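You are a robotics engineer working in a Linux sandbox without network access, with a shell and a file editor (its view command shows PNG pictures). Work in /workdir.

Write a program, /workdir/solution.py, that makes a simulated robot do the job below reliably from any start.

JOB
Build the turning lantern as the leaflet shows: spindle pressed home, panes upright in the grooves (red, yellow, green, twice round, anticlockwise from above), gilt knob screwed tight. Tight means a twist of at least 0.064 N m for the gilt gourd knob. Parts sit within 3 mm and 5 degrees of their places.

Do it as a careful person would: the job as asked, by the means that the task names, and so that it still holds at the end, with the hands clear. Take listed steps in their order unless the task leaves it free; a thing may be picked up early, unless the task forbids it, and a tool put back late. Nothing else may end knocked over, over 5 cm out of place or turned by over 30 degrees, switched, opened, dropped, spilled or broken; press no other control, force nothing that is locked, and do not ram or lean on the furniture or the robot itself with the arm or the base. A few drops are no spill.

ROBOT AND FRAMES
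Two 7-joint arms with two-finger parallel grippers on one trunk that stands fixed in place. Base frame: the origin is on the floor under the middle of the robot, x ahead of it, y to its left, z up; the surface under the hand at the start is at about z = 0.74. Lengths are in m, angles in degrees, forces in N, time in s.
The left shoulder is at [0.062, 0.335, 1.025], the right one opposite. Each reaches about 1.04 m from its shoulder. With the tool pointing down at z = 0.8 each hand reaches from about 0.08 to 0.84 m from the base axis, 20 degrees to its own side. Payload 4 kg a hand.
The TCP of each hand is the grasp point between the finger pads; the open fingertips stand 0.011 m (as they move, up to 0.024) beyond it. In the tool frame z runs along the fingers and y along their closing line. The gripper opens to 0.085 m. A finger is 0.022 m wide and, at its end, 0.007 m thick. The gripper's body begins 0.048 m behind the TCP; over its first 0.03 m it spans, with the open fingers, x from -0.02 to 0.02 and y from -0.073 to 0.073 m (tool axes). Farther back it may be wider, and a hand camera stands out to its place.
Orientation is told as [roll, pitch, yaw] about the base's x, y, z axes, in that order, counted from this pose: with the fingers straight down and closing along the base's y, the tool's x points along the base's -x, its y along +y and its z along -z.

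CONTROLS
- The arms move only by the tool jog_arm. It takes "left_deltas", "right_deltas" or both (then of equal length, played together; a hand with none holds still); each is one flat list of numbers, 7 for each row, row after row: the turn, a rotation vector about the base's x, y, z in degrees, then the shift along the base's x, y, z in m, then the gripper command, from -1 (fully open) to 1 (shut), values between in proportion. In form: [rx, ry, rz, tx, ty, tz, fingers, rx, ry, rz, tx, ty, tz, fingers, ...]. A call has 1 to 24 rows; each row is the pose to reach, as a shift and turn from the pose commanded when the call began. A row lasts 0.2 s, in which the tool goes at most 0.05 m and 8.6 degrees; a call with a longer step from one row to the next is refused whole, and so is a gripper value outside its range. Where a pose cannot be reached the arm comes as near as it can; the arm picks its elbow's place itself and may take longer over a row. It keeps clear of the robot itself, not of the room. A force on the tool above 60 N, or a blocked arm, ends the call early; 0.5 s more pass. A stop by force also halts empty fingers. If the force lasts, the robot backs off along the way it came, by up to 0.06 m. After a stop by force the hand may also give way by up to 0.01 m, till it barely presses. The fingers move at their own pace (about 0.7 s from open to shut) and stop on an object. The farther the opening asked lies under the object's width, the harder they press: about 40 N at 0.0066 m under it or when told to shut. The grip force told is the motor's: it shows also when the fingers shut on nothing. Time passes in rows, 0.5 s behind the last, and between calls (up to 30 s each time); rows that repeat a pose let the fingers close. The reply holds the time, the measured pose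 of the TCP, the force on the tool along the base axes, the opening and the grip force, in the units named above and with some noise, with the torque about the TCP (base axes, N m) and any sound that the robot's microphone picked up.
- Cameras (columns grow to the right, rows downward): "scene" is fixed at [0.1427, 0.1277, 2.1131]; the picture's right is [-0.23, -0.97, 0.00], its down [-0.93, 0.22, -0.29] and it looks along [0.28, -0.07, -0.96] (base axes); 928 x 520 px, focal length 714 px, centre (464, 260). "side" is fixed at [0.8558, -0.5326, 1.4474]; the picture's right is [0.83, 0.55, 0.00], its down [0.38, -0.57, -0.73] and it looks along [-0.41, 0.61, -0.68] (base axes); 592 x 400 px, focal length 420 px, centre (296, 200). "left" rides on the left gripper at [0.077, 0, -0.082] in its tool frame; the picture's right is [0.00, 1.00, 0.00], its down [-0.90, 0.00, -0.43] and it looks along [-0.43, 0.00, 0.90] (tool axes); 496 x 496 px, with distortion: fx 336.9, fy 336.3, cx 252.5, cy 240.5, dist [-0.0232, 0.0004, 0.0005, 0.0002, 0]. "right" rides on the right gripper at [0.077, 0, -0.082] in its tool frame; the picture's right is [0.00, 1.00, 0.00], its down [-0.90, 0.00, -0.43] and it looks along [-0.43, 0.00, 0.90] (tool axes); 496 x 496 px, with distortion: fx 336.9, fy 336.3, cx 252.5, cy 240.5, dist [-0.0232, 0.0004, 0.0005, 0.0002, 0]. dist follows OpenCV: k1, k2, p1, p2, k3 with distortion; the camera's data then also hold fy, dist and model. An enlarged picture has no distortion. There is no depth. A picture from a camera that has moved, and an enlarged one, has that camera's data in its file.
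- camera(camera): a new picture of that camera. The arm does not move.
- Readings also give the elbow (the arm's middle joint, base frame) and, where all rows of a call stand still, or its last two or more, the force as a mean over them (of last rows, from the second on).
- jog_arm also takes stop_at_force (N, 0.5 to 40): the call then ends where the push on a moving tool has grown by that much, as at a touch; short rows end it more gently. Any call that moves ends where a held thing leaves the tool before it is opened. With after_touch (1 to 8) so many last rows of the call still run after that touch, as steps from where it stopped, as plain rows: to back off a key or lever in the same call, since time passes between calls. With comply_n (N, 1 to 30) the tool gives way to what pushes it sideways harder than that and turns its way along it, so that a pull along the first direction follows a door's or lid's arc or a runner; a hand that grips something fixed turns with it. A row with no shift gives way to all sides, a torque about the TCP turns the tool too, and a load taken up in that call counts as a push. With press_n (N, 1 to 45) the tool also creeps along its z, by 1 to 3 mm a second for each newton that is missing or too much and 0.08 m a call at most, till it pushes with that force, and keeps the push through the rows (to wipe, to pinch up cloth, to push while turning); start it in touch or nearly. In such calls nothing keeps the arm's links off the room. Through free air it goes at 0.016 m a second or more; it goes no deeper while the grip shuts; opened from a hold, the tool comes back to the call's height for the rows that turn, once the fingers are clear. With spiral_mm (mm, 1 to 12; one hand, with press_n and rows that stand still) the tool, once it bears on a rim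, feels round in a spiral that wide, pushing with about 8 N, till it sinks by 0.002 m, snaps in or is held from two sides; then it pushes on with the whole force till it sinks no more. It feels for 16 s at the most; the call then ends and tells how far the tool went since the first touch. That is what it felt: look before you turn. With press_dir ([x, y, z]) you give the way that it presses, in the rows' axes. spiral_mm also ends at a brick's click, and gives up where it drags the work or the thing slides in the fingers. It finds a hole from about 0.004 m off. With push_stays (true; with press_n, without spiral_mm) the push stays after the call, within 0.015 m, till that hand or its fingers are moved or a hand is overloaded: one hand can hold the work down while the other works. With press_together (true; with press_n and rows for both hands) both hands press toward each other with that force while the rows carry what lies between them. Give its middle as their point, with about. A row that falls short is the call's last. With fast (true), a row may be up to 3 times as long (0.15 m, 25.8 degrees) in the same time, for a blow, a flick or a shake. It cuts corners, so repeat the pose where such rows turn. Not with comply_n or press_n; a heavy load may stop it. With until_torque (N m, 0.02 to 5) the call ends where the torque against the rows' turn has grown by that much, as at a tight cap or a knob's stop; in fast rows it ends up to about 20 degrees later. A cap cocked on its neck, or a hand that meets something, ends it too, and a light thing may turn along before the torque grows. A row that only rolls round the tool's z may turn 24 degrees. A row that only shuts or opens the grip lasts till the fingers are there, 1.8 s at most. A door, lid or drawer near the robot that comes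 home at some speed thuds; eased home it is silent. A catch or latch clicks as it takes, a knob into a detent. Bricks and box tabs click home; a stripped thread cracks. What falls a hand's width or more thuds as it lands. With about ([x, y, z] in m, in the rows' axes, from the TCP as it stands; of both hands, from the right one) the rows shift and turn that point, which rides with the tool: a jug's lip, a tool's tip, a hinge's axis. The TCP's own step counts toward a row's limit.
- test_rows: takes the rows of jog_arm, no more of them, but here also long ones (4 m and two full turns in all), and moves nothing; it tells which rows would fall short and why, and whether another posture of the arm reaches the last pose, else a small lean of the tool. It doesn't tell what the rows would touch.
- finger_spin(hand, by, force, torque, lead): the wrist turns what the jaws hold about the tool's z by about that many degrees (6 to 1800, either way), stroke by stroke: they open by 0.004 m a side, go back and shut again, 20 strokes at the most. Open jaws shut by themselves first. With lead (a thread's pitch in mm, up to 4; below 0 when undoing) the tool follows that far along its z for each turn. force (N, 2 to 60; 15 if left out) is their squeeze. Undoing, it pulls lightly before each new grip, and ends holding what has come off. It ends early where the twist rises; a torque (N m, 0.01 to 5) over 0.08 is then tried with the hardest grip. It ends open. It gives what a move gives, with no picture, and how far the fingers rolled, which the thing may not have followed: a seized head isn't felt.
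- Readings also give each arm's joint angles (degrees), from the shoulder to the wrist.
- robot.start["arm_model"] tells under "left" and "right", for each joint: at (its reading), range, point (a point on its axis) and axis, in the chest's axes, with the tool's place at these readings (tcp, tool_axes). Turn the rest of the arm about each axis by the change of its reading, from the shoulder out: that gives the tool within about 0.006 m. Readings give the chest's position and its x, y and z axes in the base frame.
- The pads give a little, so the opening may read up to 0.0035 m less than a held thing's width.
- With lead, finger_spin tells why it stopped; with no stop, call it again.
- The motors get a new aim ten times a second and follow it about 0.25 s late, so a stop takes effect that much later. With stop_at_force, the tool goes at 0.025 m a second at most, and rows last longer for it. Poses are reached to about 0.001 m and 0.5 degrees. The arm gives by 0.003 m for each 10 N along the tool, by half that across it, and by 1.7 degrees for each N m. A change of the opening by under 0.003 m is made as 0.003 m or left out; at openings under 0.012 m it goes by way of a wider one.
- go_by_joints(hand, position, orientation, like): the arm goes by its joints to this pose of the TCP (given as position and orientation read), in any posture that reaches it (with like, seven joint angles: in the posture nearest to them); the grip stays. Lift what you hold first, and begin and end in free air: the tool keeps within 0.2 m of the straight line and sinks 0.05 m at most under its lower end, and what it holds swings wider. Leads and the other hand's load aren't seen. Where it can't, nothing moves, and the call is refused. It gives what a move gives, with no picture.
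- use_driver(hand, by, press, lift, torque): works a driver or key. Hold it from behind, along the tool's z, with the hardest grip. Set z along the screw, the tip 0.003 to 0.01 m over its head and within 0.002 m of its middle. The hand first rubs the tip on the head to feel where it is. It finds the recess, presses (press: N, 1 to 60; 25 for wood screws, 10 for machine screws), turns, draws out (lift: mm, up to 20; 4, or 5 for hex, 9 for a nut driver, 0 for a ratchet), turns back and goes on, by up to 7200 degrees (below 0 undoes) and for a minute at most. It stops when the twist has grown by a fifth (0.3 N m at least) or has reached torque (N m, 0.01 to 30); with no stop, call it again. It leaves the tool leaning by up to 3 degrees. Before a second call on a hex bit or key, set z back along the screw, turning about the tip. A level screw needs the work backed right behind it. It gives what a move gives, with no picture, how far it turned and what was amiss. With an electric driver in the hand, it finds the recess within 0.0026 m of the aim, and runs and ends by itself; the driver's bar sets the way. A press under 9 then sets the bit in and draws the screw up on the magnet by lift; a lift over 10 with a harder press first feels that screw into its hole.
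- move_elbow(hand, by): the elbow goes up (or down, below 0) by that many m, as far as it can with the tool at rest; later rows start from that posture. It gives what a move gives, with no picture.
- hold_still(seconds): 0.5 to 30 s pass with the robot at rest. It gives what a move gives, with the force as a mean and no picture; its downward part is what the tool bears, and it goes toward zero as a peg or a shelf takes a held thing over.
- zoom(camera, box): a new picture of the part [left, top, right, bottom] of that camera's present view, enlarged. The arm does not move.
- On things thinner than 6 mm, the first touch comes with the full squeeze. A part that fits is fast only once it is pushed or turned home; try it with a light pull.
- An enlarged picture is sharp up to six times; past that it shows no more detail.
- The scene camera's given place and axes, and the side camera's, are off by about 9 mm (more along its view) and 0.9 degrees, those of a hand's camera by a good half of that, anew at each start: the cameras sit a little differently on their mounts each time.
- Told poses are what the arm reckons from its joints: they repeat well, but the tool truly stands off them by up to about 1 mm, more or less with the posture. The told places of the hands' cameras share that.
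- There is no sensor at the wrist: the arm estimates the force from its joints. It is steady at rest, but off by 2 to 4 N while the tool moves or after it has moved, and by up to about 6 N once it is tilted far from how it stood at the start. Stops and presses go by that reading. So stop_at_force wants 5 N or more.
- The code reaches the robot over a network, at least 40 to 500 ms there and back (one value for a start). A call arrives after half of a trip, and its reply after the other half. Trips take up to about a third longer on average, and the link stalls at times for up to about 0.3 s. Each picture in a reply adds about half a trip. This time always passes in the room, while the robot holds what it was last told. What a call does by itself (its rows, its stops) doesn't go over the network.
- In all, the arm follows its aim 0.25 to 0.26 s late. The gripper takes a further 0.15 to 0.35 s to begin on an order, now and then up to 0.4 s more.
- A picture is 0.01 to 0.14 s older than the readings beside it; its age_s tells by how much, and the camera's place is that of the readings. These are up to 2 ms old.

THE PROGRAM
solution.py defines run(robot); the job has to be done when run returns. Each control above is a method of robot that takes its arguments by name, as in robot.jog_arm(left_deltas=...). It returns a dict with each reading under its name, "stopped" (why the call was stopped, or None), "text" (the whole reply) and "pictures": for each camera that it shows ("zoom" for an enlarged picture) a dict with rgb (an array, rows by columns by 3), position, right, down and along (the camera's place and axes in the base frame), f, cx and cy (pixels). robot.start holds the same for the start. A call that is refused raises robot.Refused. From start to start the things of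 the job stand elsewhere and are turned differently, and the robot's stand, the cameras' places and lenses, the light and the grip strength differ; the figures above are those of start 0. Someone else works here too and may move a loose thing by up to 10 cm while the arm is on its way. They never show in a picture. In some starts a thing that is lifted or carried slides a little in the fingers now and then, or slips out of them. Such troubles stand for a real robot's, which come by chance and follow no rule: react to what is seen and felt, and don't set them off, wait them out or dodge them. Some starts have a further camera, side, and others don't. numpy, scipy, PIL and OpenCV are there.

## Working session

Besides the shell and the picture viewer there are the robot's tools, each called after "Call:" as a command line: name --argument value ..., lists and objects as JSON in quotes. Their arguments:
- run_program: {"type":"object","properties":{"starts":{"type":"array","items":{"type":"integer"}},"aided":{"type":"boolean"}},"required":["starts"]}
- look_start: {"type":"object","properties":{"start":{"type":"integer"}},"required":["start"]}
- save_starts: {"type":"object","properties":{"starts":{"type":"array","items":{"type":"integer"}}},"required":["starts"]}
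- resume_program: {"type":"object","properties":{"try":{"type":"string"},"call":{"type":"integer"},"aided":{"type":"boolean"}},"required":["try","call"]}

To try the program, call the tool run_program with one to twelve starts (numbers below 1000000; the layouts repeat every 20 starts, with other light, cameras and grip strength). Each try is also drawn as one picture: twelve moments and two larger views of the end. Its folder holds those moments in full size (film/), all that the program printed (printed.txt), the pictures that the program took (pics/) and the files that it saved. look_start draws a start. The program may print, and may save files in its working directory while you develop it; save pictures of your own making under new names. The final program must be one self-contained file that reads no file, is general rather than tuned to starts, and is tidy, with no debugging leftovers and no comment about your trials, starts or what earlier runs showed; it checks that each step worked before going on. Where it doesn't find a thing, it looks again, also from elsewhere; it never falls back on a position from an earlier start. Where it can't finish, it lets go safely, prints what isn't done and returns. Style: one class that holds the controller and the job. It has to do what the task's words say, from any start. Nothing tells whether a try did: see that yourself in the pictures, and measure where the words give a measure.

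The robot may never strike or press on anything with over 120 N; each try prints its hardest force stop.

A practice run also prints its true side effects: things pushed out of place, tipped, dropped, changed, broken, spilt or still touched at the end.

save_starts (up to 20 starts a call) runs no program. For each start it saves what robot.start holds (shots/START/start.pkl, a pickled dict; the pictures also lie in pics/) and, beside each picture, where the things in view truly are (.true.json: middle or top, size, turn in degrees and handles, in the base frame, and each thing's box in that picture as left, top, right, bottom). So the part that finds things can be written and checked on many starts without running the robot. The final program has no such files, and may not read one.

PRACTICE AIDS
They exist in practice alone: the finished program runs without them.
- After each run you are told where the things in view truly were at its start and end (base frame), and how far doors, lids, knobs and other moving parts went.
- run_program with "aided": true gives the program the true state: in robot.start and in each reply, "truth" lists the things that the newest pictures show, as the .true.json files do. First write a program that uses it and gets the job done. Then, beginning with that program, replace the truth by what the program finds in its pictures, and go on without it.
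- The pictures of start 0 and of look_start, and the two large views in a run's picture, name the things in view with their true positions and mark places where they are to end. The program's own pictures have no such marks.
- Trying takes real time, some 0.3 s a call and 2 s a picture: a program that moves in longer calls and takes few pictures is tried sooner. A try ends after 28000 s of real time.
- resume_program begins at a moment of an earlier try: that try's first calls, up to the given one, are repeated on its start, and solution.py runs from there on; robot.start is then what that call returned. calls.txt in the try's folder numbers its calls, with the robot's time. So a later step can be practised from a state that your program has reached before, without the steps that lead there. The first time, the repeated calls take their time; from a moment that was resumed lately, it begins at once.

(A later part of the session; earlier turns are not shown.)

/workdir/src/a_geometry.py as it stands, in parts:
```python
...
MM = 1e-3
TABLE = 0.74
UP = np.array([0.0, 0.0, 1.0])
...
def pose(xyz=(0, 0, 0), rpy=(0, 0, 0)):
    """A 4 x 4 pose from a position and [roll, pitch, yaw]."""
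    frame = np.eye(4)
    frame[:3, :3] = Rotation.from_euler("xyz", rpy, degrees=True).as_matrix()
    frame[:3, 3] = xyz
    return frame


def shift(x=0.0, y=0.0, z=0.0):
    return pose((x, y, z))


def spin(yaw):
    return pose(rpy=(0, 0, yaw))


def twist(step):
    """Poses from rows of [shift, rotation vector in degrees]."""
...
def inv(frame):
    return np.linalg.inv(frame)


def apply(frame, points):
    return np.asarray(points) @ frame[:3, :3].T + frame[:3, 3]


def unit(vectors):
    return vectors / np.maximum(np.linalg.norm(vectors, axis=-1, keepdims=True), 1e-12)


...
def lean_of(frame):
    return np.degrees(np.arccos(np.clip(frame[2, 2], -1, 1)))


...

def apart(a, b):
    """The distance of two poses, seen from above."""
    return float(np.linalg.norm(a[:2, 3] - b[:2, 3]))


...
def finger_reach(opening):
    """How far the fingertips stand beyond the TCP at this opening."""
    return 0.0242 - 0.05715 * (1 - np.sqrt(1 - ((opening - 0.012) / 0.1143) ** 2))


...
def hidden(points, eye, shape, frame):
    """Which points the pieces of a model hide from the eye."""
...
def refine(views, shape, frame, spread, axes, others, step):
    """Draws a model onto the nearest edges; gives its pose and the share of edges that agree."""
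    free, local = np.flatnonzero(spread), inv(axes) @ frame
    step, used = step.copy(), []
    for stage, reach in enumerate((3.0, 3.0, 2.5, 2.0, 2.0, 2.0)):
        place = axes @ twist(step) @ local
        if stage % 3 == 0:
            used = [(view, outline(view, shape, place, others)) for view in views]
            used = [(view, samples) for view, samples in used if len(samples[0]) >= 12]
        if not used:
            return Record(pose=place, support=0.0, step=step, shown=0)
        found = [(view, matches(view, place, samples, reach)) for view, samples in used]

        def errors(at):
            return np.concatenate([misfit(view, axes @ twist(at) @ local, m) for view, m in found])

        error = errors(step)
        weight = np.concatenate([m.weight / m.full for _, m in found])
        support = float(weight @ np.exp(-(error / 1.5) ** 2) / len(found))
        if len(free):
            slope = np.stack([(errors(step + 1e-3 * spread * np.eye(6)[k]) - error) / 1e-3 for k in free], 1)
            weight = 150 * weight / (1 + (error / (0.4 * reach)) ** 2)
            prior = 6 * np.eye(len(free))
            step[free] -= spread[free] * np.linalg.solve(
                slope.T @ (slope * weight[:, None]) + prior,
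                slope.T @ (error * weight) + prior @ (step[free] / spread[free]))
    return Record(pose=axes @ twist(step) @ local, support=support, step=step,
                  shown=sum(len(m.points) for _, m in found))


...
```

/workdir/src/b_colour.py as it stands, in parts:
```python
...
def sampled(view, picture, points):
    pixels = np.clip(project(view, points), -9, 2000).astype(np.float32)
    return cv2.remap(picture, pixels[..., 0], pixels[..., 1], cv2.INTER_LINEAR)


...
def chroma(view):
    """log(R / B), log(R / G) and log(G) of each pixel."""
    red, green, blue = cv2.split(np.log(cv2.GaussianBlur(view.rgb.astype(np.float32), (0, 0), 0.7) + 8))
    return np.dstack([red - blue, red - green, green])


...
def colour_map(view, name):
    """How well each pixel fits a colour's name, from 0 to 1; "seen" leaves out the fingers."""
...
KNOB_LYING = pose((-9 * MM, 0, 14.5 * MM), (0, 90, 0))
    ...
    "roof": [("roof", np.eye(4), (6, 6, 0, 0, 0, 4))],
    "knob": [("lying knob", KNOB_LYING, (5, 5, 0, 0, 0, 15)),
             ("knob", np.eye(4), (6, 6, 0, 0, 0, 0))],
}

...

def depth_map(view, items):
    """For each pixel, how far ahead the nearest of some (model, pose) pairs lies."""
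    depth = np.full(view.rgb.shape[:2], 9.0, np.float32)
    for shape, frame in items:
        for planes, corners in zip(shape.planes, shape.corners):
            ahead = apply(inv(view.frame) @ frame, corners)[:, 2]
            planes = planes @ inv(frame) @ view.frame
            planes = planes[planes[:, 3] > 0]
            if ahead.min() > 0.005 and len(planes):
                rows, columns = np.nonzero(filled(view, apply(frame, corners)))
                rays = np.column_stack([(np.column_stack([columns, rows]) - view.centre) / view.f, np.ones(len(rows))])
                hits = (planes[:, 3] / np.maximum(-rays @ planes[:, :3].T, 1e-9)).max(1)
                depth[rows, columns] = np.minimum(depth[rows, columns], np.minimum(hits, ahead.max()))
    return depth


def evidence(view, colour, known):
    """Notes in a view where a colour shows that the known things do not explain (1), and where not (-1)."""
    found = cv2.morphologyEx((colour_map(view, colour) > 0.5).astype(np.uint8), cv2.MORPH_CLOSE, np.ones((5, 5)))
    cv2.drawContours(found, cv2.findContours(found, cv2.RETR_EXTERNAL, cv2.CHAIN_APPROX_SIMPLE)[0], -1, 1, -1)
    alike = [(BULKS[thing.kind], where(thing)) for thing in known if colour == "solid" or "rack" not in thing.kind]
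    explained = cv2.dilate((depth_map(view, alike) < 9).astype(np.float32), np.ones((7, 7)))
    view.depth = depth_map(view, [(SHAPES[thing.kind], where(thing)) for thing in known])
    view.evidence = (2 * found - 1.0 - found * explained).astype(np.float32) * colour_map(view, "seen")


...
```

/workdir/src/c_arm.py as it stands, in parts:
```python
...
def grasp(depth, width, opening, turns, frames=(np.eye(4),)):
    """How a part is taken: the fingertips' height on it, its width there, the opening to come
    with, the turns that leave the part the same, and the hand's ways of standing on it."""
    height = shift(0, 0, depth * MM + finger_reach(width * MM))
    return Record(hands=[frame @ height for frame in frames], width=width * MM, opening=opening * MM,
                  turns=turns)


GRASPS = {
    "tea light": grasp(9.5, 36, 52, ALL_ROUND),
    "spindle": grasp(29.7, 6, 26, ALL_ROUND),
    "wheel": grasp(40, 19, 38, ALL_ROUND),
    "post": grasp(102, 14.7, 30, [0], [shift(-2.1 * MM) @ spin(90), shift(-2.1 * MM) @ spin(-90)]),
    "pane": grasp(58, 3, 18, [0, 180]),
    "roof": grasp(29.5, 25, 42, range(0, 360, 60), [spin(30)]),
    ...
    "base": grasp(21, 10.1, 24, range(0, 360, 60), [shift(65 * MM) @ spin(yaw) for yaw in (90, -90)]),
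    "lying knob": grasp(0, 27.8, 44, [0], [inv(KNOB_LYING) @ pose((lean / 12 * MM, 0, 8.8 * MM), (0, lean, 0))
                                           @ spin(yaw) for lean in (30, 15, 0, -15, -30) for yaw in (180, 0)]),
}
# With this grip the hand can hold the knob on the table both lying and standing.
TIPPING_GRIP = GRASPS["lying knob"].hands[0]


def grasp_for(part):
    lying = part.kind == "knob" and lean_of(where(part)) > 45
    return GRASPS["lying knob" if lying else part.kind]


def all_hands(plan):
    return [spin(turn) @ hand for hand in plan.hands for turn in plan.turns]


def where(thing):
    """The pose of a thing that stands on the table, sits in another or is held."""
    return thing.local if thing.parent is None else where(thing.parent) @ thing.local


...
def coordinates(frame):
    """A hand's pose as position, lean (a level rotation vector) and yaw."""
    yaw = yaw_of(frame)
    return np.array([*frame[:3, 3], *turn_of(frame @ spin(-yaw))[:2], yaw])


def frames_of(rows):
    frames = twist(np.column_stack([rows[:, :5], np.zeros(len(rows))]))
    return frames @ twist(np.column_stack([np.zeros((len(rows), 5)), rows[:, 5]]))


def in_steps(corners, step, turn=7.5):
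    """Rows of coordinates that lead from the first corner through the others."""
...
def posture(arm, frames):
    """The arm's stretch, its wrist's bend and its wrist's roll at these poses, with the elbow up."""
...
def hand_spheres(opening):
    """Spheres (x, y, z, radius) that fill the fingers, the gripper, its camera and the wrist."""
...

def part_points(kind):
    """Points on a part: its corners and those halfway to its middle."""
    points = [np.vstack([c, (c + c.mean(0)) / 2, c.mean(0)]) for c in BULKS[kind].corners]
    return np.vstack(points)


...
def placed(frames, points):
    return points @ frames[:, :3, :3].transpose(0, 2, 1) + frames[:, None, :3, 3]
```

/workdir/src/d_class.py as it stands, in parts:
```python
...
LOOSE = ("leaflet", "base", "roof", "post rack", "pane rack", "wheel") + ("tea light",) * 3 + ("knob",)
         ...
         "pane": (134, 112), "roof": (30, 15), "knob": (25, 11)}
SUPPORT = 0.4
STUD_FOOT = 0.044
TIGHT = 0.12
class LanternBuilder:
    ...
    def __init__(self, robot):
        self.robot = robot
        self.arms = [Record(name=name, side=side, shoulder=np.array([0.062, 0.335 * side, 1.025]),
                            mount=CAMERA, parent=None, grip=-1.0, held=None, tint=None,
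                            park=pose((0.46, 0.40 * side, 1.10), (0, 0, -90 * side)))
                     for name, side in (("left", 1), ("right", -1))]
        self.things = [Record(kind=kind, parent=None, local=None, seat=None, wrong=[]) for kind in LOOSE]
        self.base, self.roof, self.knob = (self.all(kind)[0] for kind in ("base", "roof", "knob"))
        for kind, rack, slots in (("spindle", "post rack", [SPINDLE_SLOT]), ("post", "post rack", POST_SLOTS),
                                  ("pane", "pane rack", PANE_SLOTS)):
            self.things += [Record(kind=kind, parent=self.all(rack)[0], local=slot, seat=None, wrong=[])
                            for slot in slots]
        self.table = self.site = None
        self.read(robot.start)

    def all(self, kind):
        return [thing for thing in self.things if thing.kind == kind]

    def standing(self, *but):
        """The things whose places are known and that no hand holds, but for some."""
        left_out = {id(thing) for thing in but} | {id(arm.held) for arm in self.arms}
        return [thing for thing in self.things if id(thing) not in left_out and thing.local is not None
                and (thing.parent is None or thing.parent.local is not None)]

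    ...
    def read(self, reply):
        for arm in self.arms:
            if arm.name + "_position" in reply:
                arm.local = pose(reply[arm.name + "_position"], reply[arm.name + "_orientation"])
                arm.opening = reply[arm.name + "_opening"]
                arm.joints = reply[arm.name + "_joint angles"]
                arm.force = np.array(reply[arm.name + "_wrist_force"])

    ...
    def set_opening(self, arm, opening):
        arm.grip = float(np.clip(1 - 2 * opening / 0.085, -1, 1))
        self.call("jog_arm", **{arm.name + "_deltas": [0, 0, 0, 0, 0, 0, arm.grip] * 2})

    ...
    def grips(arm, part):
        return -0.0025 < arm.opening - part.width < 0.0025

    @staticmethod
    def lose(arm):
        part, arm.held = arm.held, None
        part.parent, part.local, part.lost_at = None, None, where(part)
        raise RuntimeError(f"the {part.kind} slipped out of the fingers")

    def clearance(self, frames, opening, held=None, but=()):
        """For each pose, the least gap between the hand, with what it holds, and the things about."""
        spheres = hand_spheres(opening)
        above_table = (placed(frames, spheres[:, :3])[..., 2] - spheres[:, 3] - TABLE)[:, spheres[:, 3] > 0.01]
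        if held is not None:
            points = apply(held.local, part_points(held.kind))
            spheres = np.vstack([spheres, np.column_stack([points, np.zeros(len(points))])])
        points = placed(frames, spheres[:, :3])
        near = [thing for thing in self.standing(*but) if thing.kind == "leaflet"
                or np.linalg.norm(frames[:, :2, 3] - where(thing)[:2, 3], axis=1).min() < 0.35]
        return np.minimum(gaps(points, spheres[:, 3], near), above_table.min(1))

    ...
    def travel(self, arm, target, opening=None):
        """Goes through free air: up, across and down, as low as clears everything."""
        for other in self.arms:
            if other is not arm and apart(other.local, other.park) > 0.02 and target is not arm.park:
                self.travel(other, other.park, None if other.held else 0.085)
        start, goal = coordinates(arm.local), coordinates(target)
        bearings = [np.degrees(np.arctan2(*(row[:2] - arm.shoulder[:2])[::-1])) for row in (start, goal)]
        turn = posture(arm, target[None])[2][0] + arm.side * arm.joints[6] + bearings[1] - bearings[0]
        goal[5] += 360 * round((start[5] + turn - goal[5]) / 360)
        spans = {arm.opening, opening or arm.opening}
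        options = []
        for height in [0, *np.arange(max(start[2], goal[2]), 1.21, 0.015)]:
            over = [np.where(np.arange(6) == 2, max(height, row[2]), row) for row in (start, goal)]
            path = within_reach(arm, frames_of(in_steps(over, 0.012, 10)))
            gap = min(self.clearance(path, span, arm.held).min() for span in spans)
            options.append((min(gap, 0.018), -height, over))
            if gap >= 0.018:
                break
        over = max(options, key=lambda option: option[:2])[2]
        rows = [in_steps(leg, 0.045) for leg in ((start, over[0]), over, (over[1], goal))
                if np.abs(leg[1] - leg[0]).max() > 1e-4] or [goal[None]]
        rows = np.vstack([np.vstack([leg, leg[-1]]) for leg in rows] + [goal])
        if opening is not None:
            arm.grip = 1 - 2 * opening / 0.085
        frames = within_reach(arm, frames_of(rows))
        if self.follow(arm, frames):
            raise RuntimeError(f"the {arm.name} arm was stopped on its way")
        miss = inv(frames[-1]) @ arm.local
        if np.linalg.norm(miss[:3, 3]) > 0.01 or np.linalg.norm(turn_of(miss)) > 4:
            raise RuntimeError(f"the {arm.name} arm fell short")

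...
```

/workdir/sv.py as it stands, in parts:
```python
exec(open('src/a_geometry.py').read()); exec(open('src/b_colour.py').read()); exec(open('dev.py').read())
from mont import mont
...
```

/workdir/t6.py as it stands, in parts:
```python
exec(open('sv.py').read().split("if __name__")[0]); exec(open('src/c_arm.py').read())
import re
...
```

View /workdir/v/m.jpg

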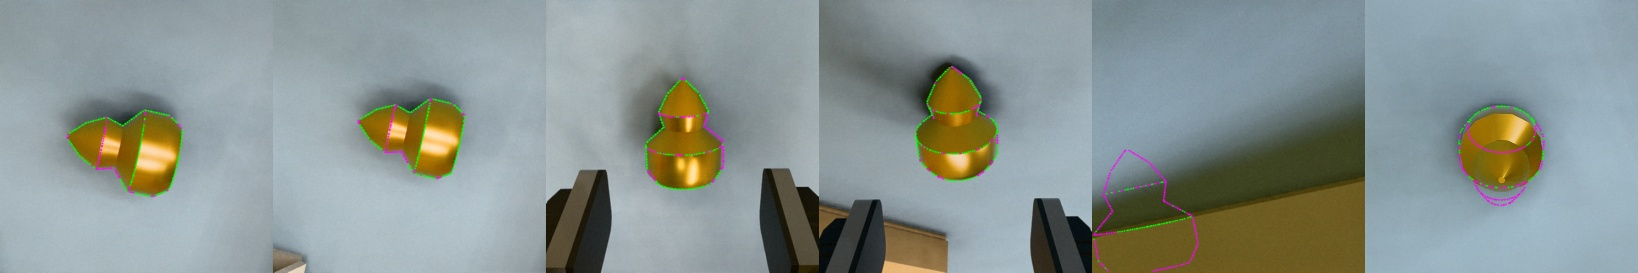

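```bash
cd /workdir && cp -r src src_old && python3 - <<'P'
def sub(path, pairs):
    s=open(path).read()
    for a,b in pairs:
        assert s.count(a)==1,(path,a,s.count(a))
        s=s.replace(a,b)
    open(path,'w').write(s)

sub('src/a_geometry.py',[
('''    return Record(pose=axes @ twist(step) @ local, support=support, step=step,
                  shown=sum(len(m.points) for _, m in found))''',
'''    shown = sum(len(m.points) for _, m in found)
    return Record(pose=axes @ twist(step) @ local, support=support * min(shown / 120, 1), step=step, shown=shown)'''),
('''def apart(a, b):''','''def bearing(origin, place):
    """The direction from one point to another, seen from above."""
    return np.degrees(np.arctan2(place[1] - origin[1], place[0] - origin[0]))


def apart(a, b):'''),
])

sub('src/b_colour.py',[
('''    "knob": [("lying knob", KNOB_LYING, (5, 5, 0, 0, 0, 15)),
''','''    "knob": [("lying knob", KNOB_LYING, (5, 5, 0, 0, 0, 15)),
             ("lying knob", pose((-8 * MM, 0, 18.3 * MM), (0, 113.7, 0)), (5, 5, 0, 0, 0, 15)),
'''),
('''    alike = [''','''    found = cv2.morphologyEx(found, cv2.MORPH_OPEN, np.ones((3, 3)))
    alike = ['''),
('''def depth_map(view, items):''','''def band_contrast(views, frame, others):
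    """How plainly the wavy band shows that is printed near the foot of a pane with this pose."""
    x, z = np.meshgrid(np.arange(-22, 23, 2), (12, 13.5, 15, 20, 22))
    sums = np.zeros(2)
    for view in views:
        eye = apply(inv(frame), view.frame[:3, 3])
        points = apply(frame, np.dstack([x, np.full(x.shape, 1.45 * np.sign(eye[1])), z]) * MM)
        seen = sampled(view, colour_map(view, "seen"), points).min(0) > 0.5
        for shape, place in others:
            seen &= ~hidden(points.reshape(-1, 3), view.frame[:3, 3], shape, place).reshape(x.shape).any(0)
        colours = sampled(view, chroma(view), points)
        contrast = np.linalg.norm(colours[:3] - colours[3:].mean(0), axis=2).max(0)
        if seen.sum() > 5:
            sums += unit(eye)[1] ** 2 * seen.mean() * np.array([np.median(contrast[seen]), 1])
    return sums[0] / sums[1] if sums[1] > 0.02 else 0.25


def depth_map(view, items):'''),
])

sub('src/c_arm.py',[
('''    "pane": grasp(58, 3, 18, [0, 180]),''','''    "pane": grasp(82, 3, 22, [0, 180]),'''),
('''    "lying knob": grasp(0, 27.8, 44, [0], [inv(KNOB_LYING) @ pose((lean / 12 * MM, 0, 8.8 * MM), (0, lean, 0))
                                           @ spin(yaw) for lean in (30, 15, 0, -15, -30) for yaw in (180, 0)]),
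}
# With this grip the hand can hold the knob on the table both lying and standing.
TIPPING_GRIP = GRASPS["lying knob"].hands[0]


def grasp_for(part):
    lying = part.kind == "knob" and lean_of(where(part)) > 45
    return GRASPS["lying knob" if lying else part.kind]


def all_hands(plan):
    return [spin(turn) @ hand for hand in plan.hands for turn in plan.turns]
''','''}


def lying_knob(leans, yaws):
    """Grips on the lying knob, with the hand leaning towards its tip."""
    return grasp(0, 27.8, 44, [0], [inv(KNOB_LYING) @ pose((lean / 12 * MM, 0, 8.8 * MM), (0, lean, 0)) @ spin(yaw)
                                    for lean in leans for yaw in yaws])


def leaning(plan):
    """The same grips with the hand leaning, for places that an upright hand cannot get to."""
    pivot = shift(0, 0, 0.002 - finger_reach(plan.width))
    return narrowed(plan, [hand @ pivot @ pose(rpy=(0, lean, 0)) @ shift(0, 0, finger_reach(plan.width))
                           for hand in all_hands(plan) for lean in (18, -18)])


def narrowed(plan, hands):
    return Record(hands=hands, width=plan.width, opening=plan.opening, turns=[0])


def all_hands(plan):
    return [spin(turn) @ hand for hand in plan.hands for turn in plan.turns]
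'''),
('''def part_points(kind):''','''def hand_gap(frame, opening, own_opening):
    """The gap between a hand and another one that has this pose in its frame."""
    other, own = hand_spheres(opening), hand_spheres(own_opening)
    return (np.linalg.norm(apply(frame, other[:, :3])[:, None] - own[:, :3], axis=2) - other[:, 3:] - own[:, 3]).min()


def rescue_grasps(kind):
    """The ways to pick up a fallen part that leave its usual grip free for the other hand."""
    edges = [(10, z, angle) for z in (20, 37, 54) for angle in range(60, 136, 15)]
    edges += [(x, 22, angle) for x in (-14, 0, 14) for angle in range(135, 181, 15)]
    plans = [grasp(0, 3, 18, [0, 180], [pose((x * MM, 0, z * MM), (0, angle, 0)) @ spin(yaw)
                                        for x, z, angle in edges for yaw in (0, 180)]),
             grasp(0, 63.6, 75, [0, 180], [pose((0, 0, z * MM), (-90, 0, 0)) @ spin(yaw) @ pose(rpy=tilt)
                                           @ shift(0, 0, -depth * MM) for z in (22, 38, 54) for yaw in (90, -90)
                                           for tilt, depth in (((0, 0, 0), 2.2), ((0, 0, 0), 6), ((8, 0, 0), 6.5),
                                                               ((-8, 0, 0), 6.5))])]
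    usual = GRASPS[kind]
    return [narrowed(plan, [hand for hand in all_hands(plan) if 0.015 < max(
        hand_gap(inv(hand) @ other, usual.opening, plan.opening) for other in all_hands(usual))]) for plan in plans]


def part_points(kind):'''),
])

sub('src/d_class.py',[
# ---- state
('''        self.things = [Record(kind=kind, parent=None, local=None, seat=None, wrong=[]) for kind in LOOSE]
''','''        self.things = []
        for kind in LOOSE:
            self.add(kind)
'''),
('''            self.things += [Record(kind=kind, parent=self.all(rack)[0], local=slot, seat=None, wrong=[])
                            for slot in slots]
''','''            for slot in slots:
                self.add(kind, self.all(rack)[0], slot)
'''),
('''    def all(self, kind):''','''    def add(self, kind, rack=None, slot=None):
        """A thing's pose (local) is told in its parent's frame: a rack's, the lantern's, a hand's or none."""
        self.things.append(Record(kind=kind, parent=rack, local=slot, rack=rack, slot=slot, seat=None, colour=None,
                                  exact=False, last=None, wrong=[], home=None, width=None, usual=False))

    def all(self, kind):'''),
('''        return -0.0025 < arm.opening - part.width < 0.0025

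    @staticmethod
    def lose(arm):
        part, arm.held = arm.held, None
        part.parent, part.local, part.lost_at = None, None, where(part)
        raise RuntimeError(f"the {part.kind} slipped out of the fingers")
''','''        return -0.0025 - 0.03 * part.width < arm.opening - part.width < 0.0025

    def lose(self, arm):
        part, arm.held = arm.held, None
        self.forget(part)
        raise RuntimeError(f"the {part.kind} slipped out of the fingers")

    @staticmethod
    def forget(thing):
        """Notes that a thing has to be looked for anew."""
        thing.last, thing.parent, thing.local = where(thing), None, None
'''),
# ---- clearance and travel
('''        above_table = (placed(frames, spheres[:, :3])[..., 2] - spheres[:, 3] - TABLE)[:, spheres[:, 3] > 0.01]
        if held is not None:
            points = apply(held.local, part_points(held.kind))
''','''        heights = placed(frames, spheres[:, :3])[..., 2] - spheres[:, 3] - TABLE
        above_table = np.where((spheres[:, 3] < 0.01) & (heights > 0), 1, heights)
        if held is not None:
            points = apply(held.local, part_points(held.kind))
            points = np.vstack([points, points - SLIDE * UP])
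'''),
('''        """Goes through free air: up, across and down, as low as clears everything."""
        for other in self.arms:
            if other is not arm and apart(other.local, other.park) > 0.02 and target is not arm.park:
                self.travel(other, other.park, None if other.held else 0.085)
        start, goal = coordinates(arm.local), coordinates(target)
        bearings = [np.degrees(np.arctan2(*(row[:2] - arm.shoulder[:2])[::-1])) for row in (start, goal)]
        turn = posture(arm, target[None])[2][0] + arm.side * arm.joints[6] + bearings[1] - bearings[0]
        goal[5] += 360 * round((start[5] + turn - goal[5]) / 360)
''','''        """Goes to a pose, once the other arm is out of the way."""
        self.park(self.other(arm))
        self.go(arm, target, opening)

    def other(self, arm):
        return self.arms[arm is self.arms[0]]

    def park(self, arm):
        if np.abs(arm.local - arm.park).max() > 0.02:
            self.go(arm, arm.park, None if arm.held else OPEN)

    def go(self, arm, target, opening=None):
        """Goes through free air: up, across and down, as low as clears everything."""
        start, goal = coordinates(arm.local), coordinates(target)

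        def last_roll(yaw):
            rolls = posture(arm, frames_of(in_steps([start, np.append(goal[:5], yaw)], 0.05, 10)))[2]
            return abs(np.unwrap(np.append(-arm.side * arm.joints[6], rolls), period=360)[-1])

        goal[5] = min(goal[5] + 360 * (round((start[5] - goal[5]) / 360) + np.array([0, -1, 1])), key=last_roll)
'''),
('''            arm.grip = 1 - 2 * opening / 0.085
''','''            arm.grip = 1 - 2 * opening / OPEN
'''),
('''np.clip(1 - 2 * opening / 0.085, -1, 1)''','''np.clip(1 - 2 * opening / OPEN, -1, 1)'''),
('''SUPPORT = 0.4
''','''OPEN = 0.085
SLIDE = 0.015
SUPPORT = 0.4
'''),
])
P
grep -n "def survey" src/d_class.py; grep -n "def sight" src/d_class.py;  grep -n "def seated" src/d_class.py
```

```text
231:    def survey(self, exact=()):
605:    def sight(self, arm, part, seat):
718:    def seated(self, arm, part):
```

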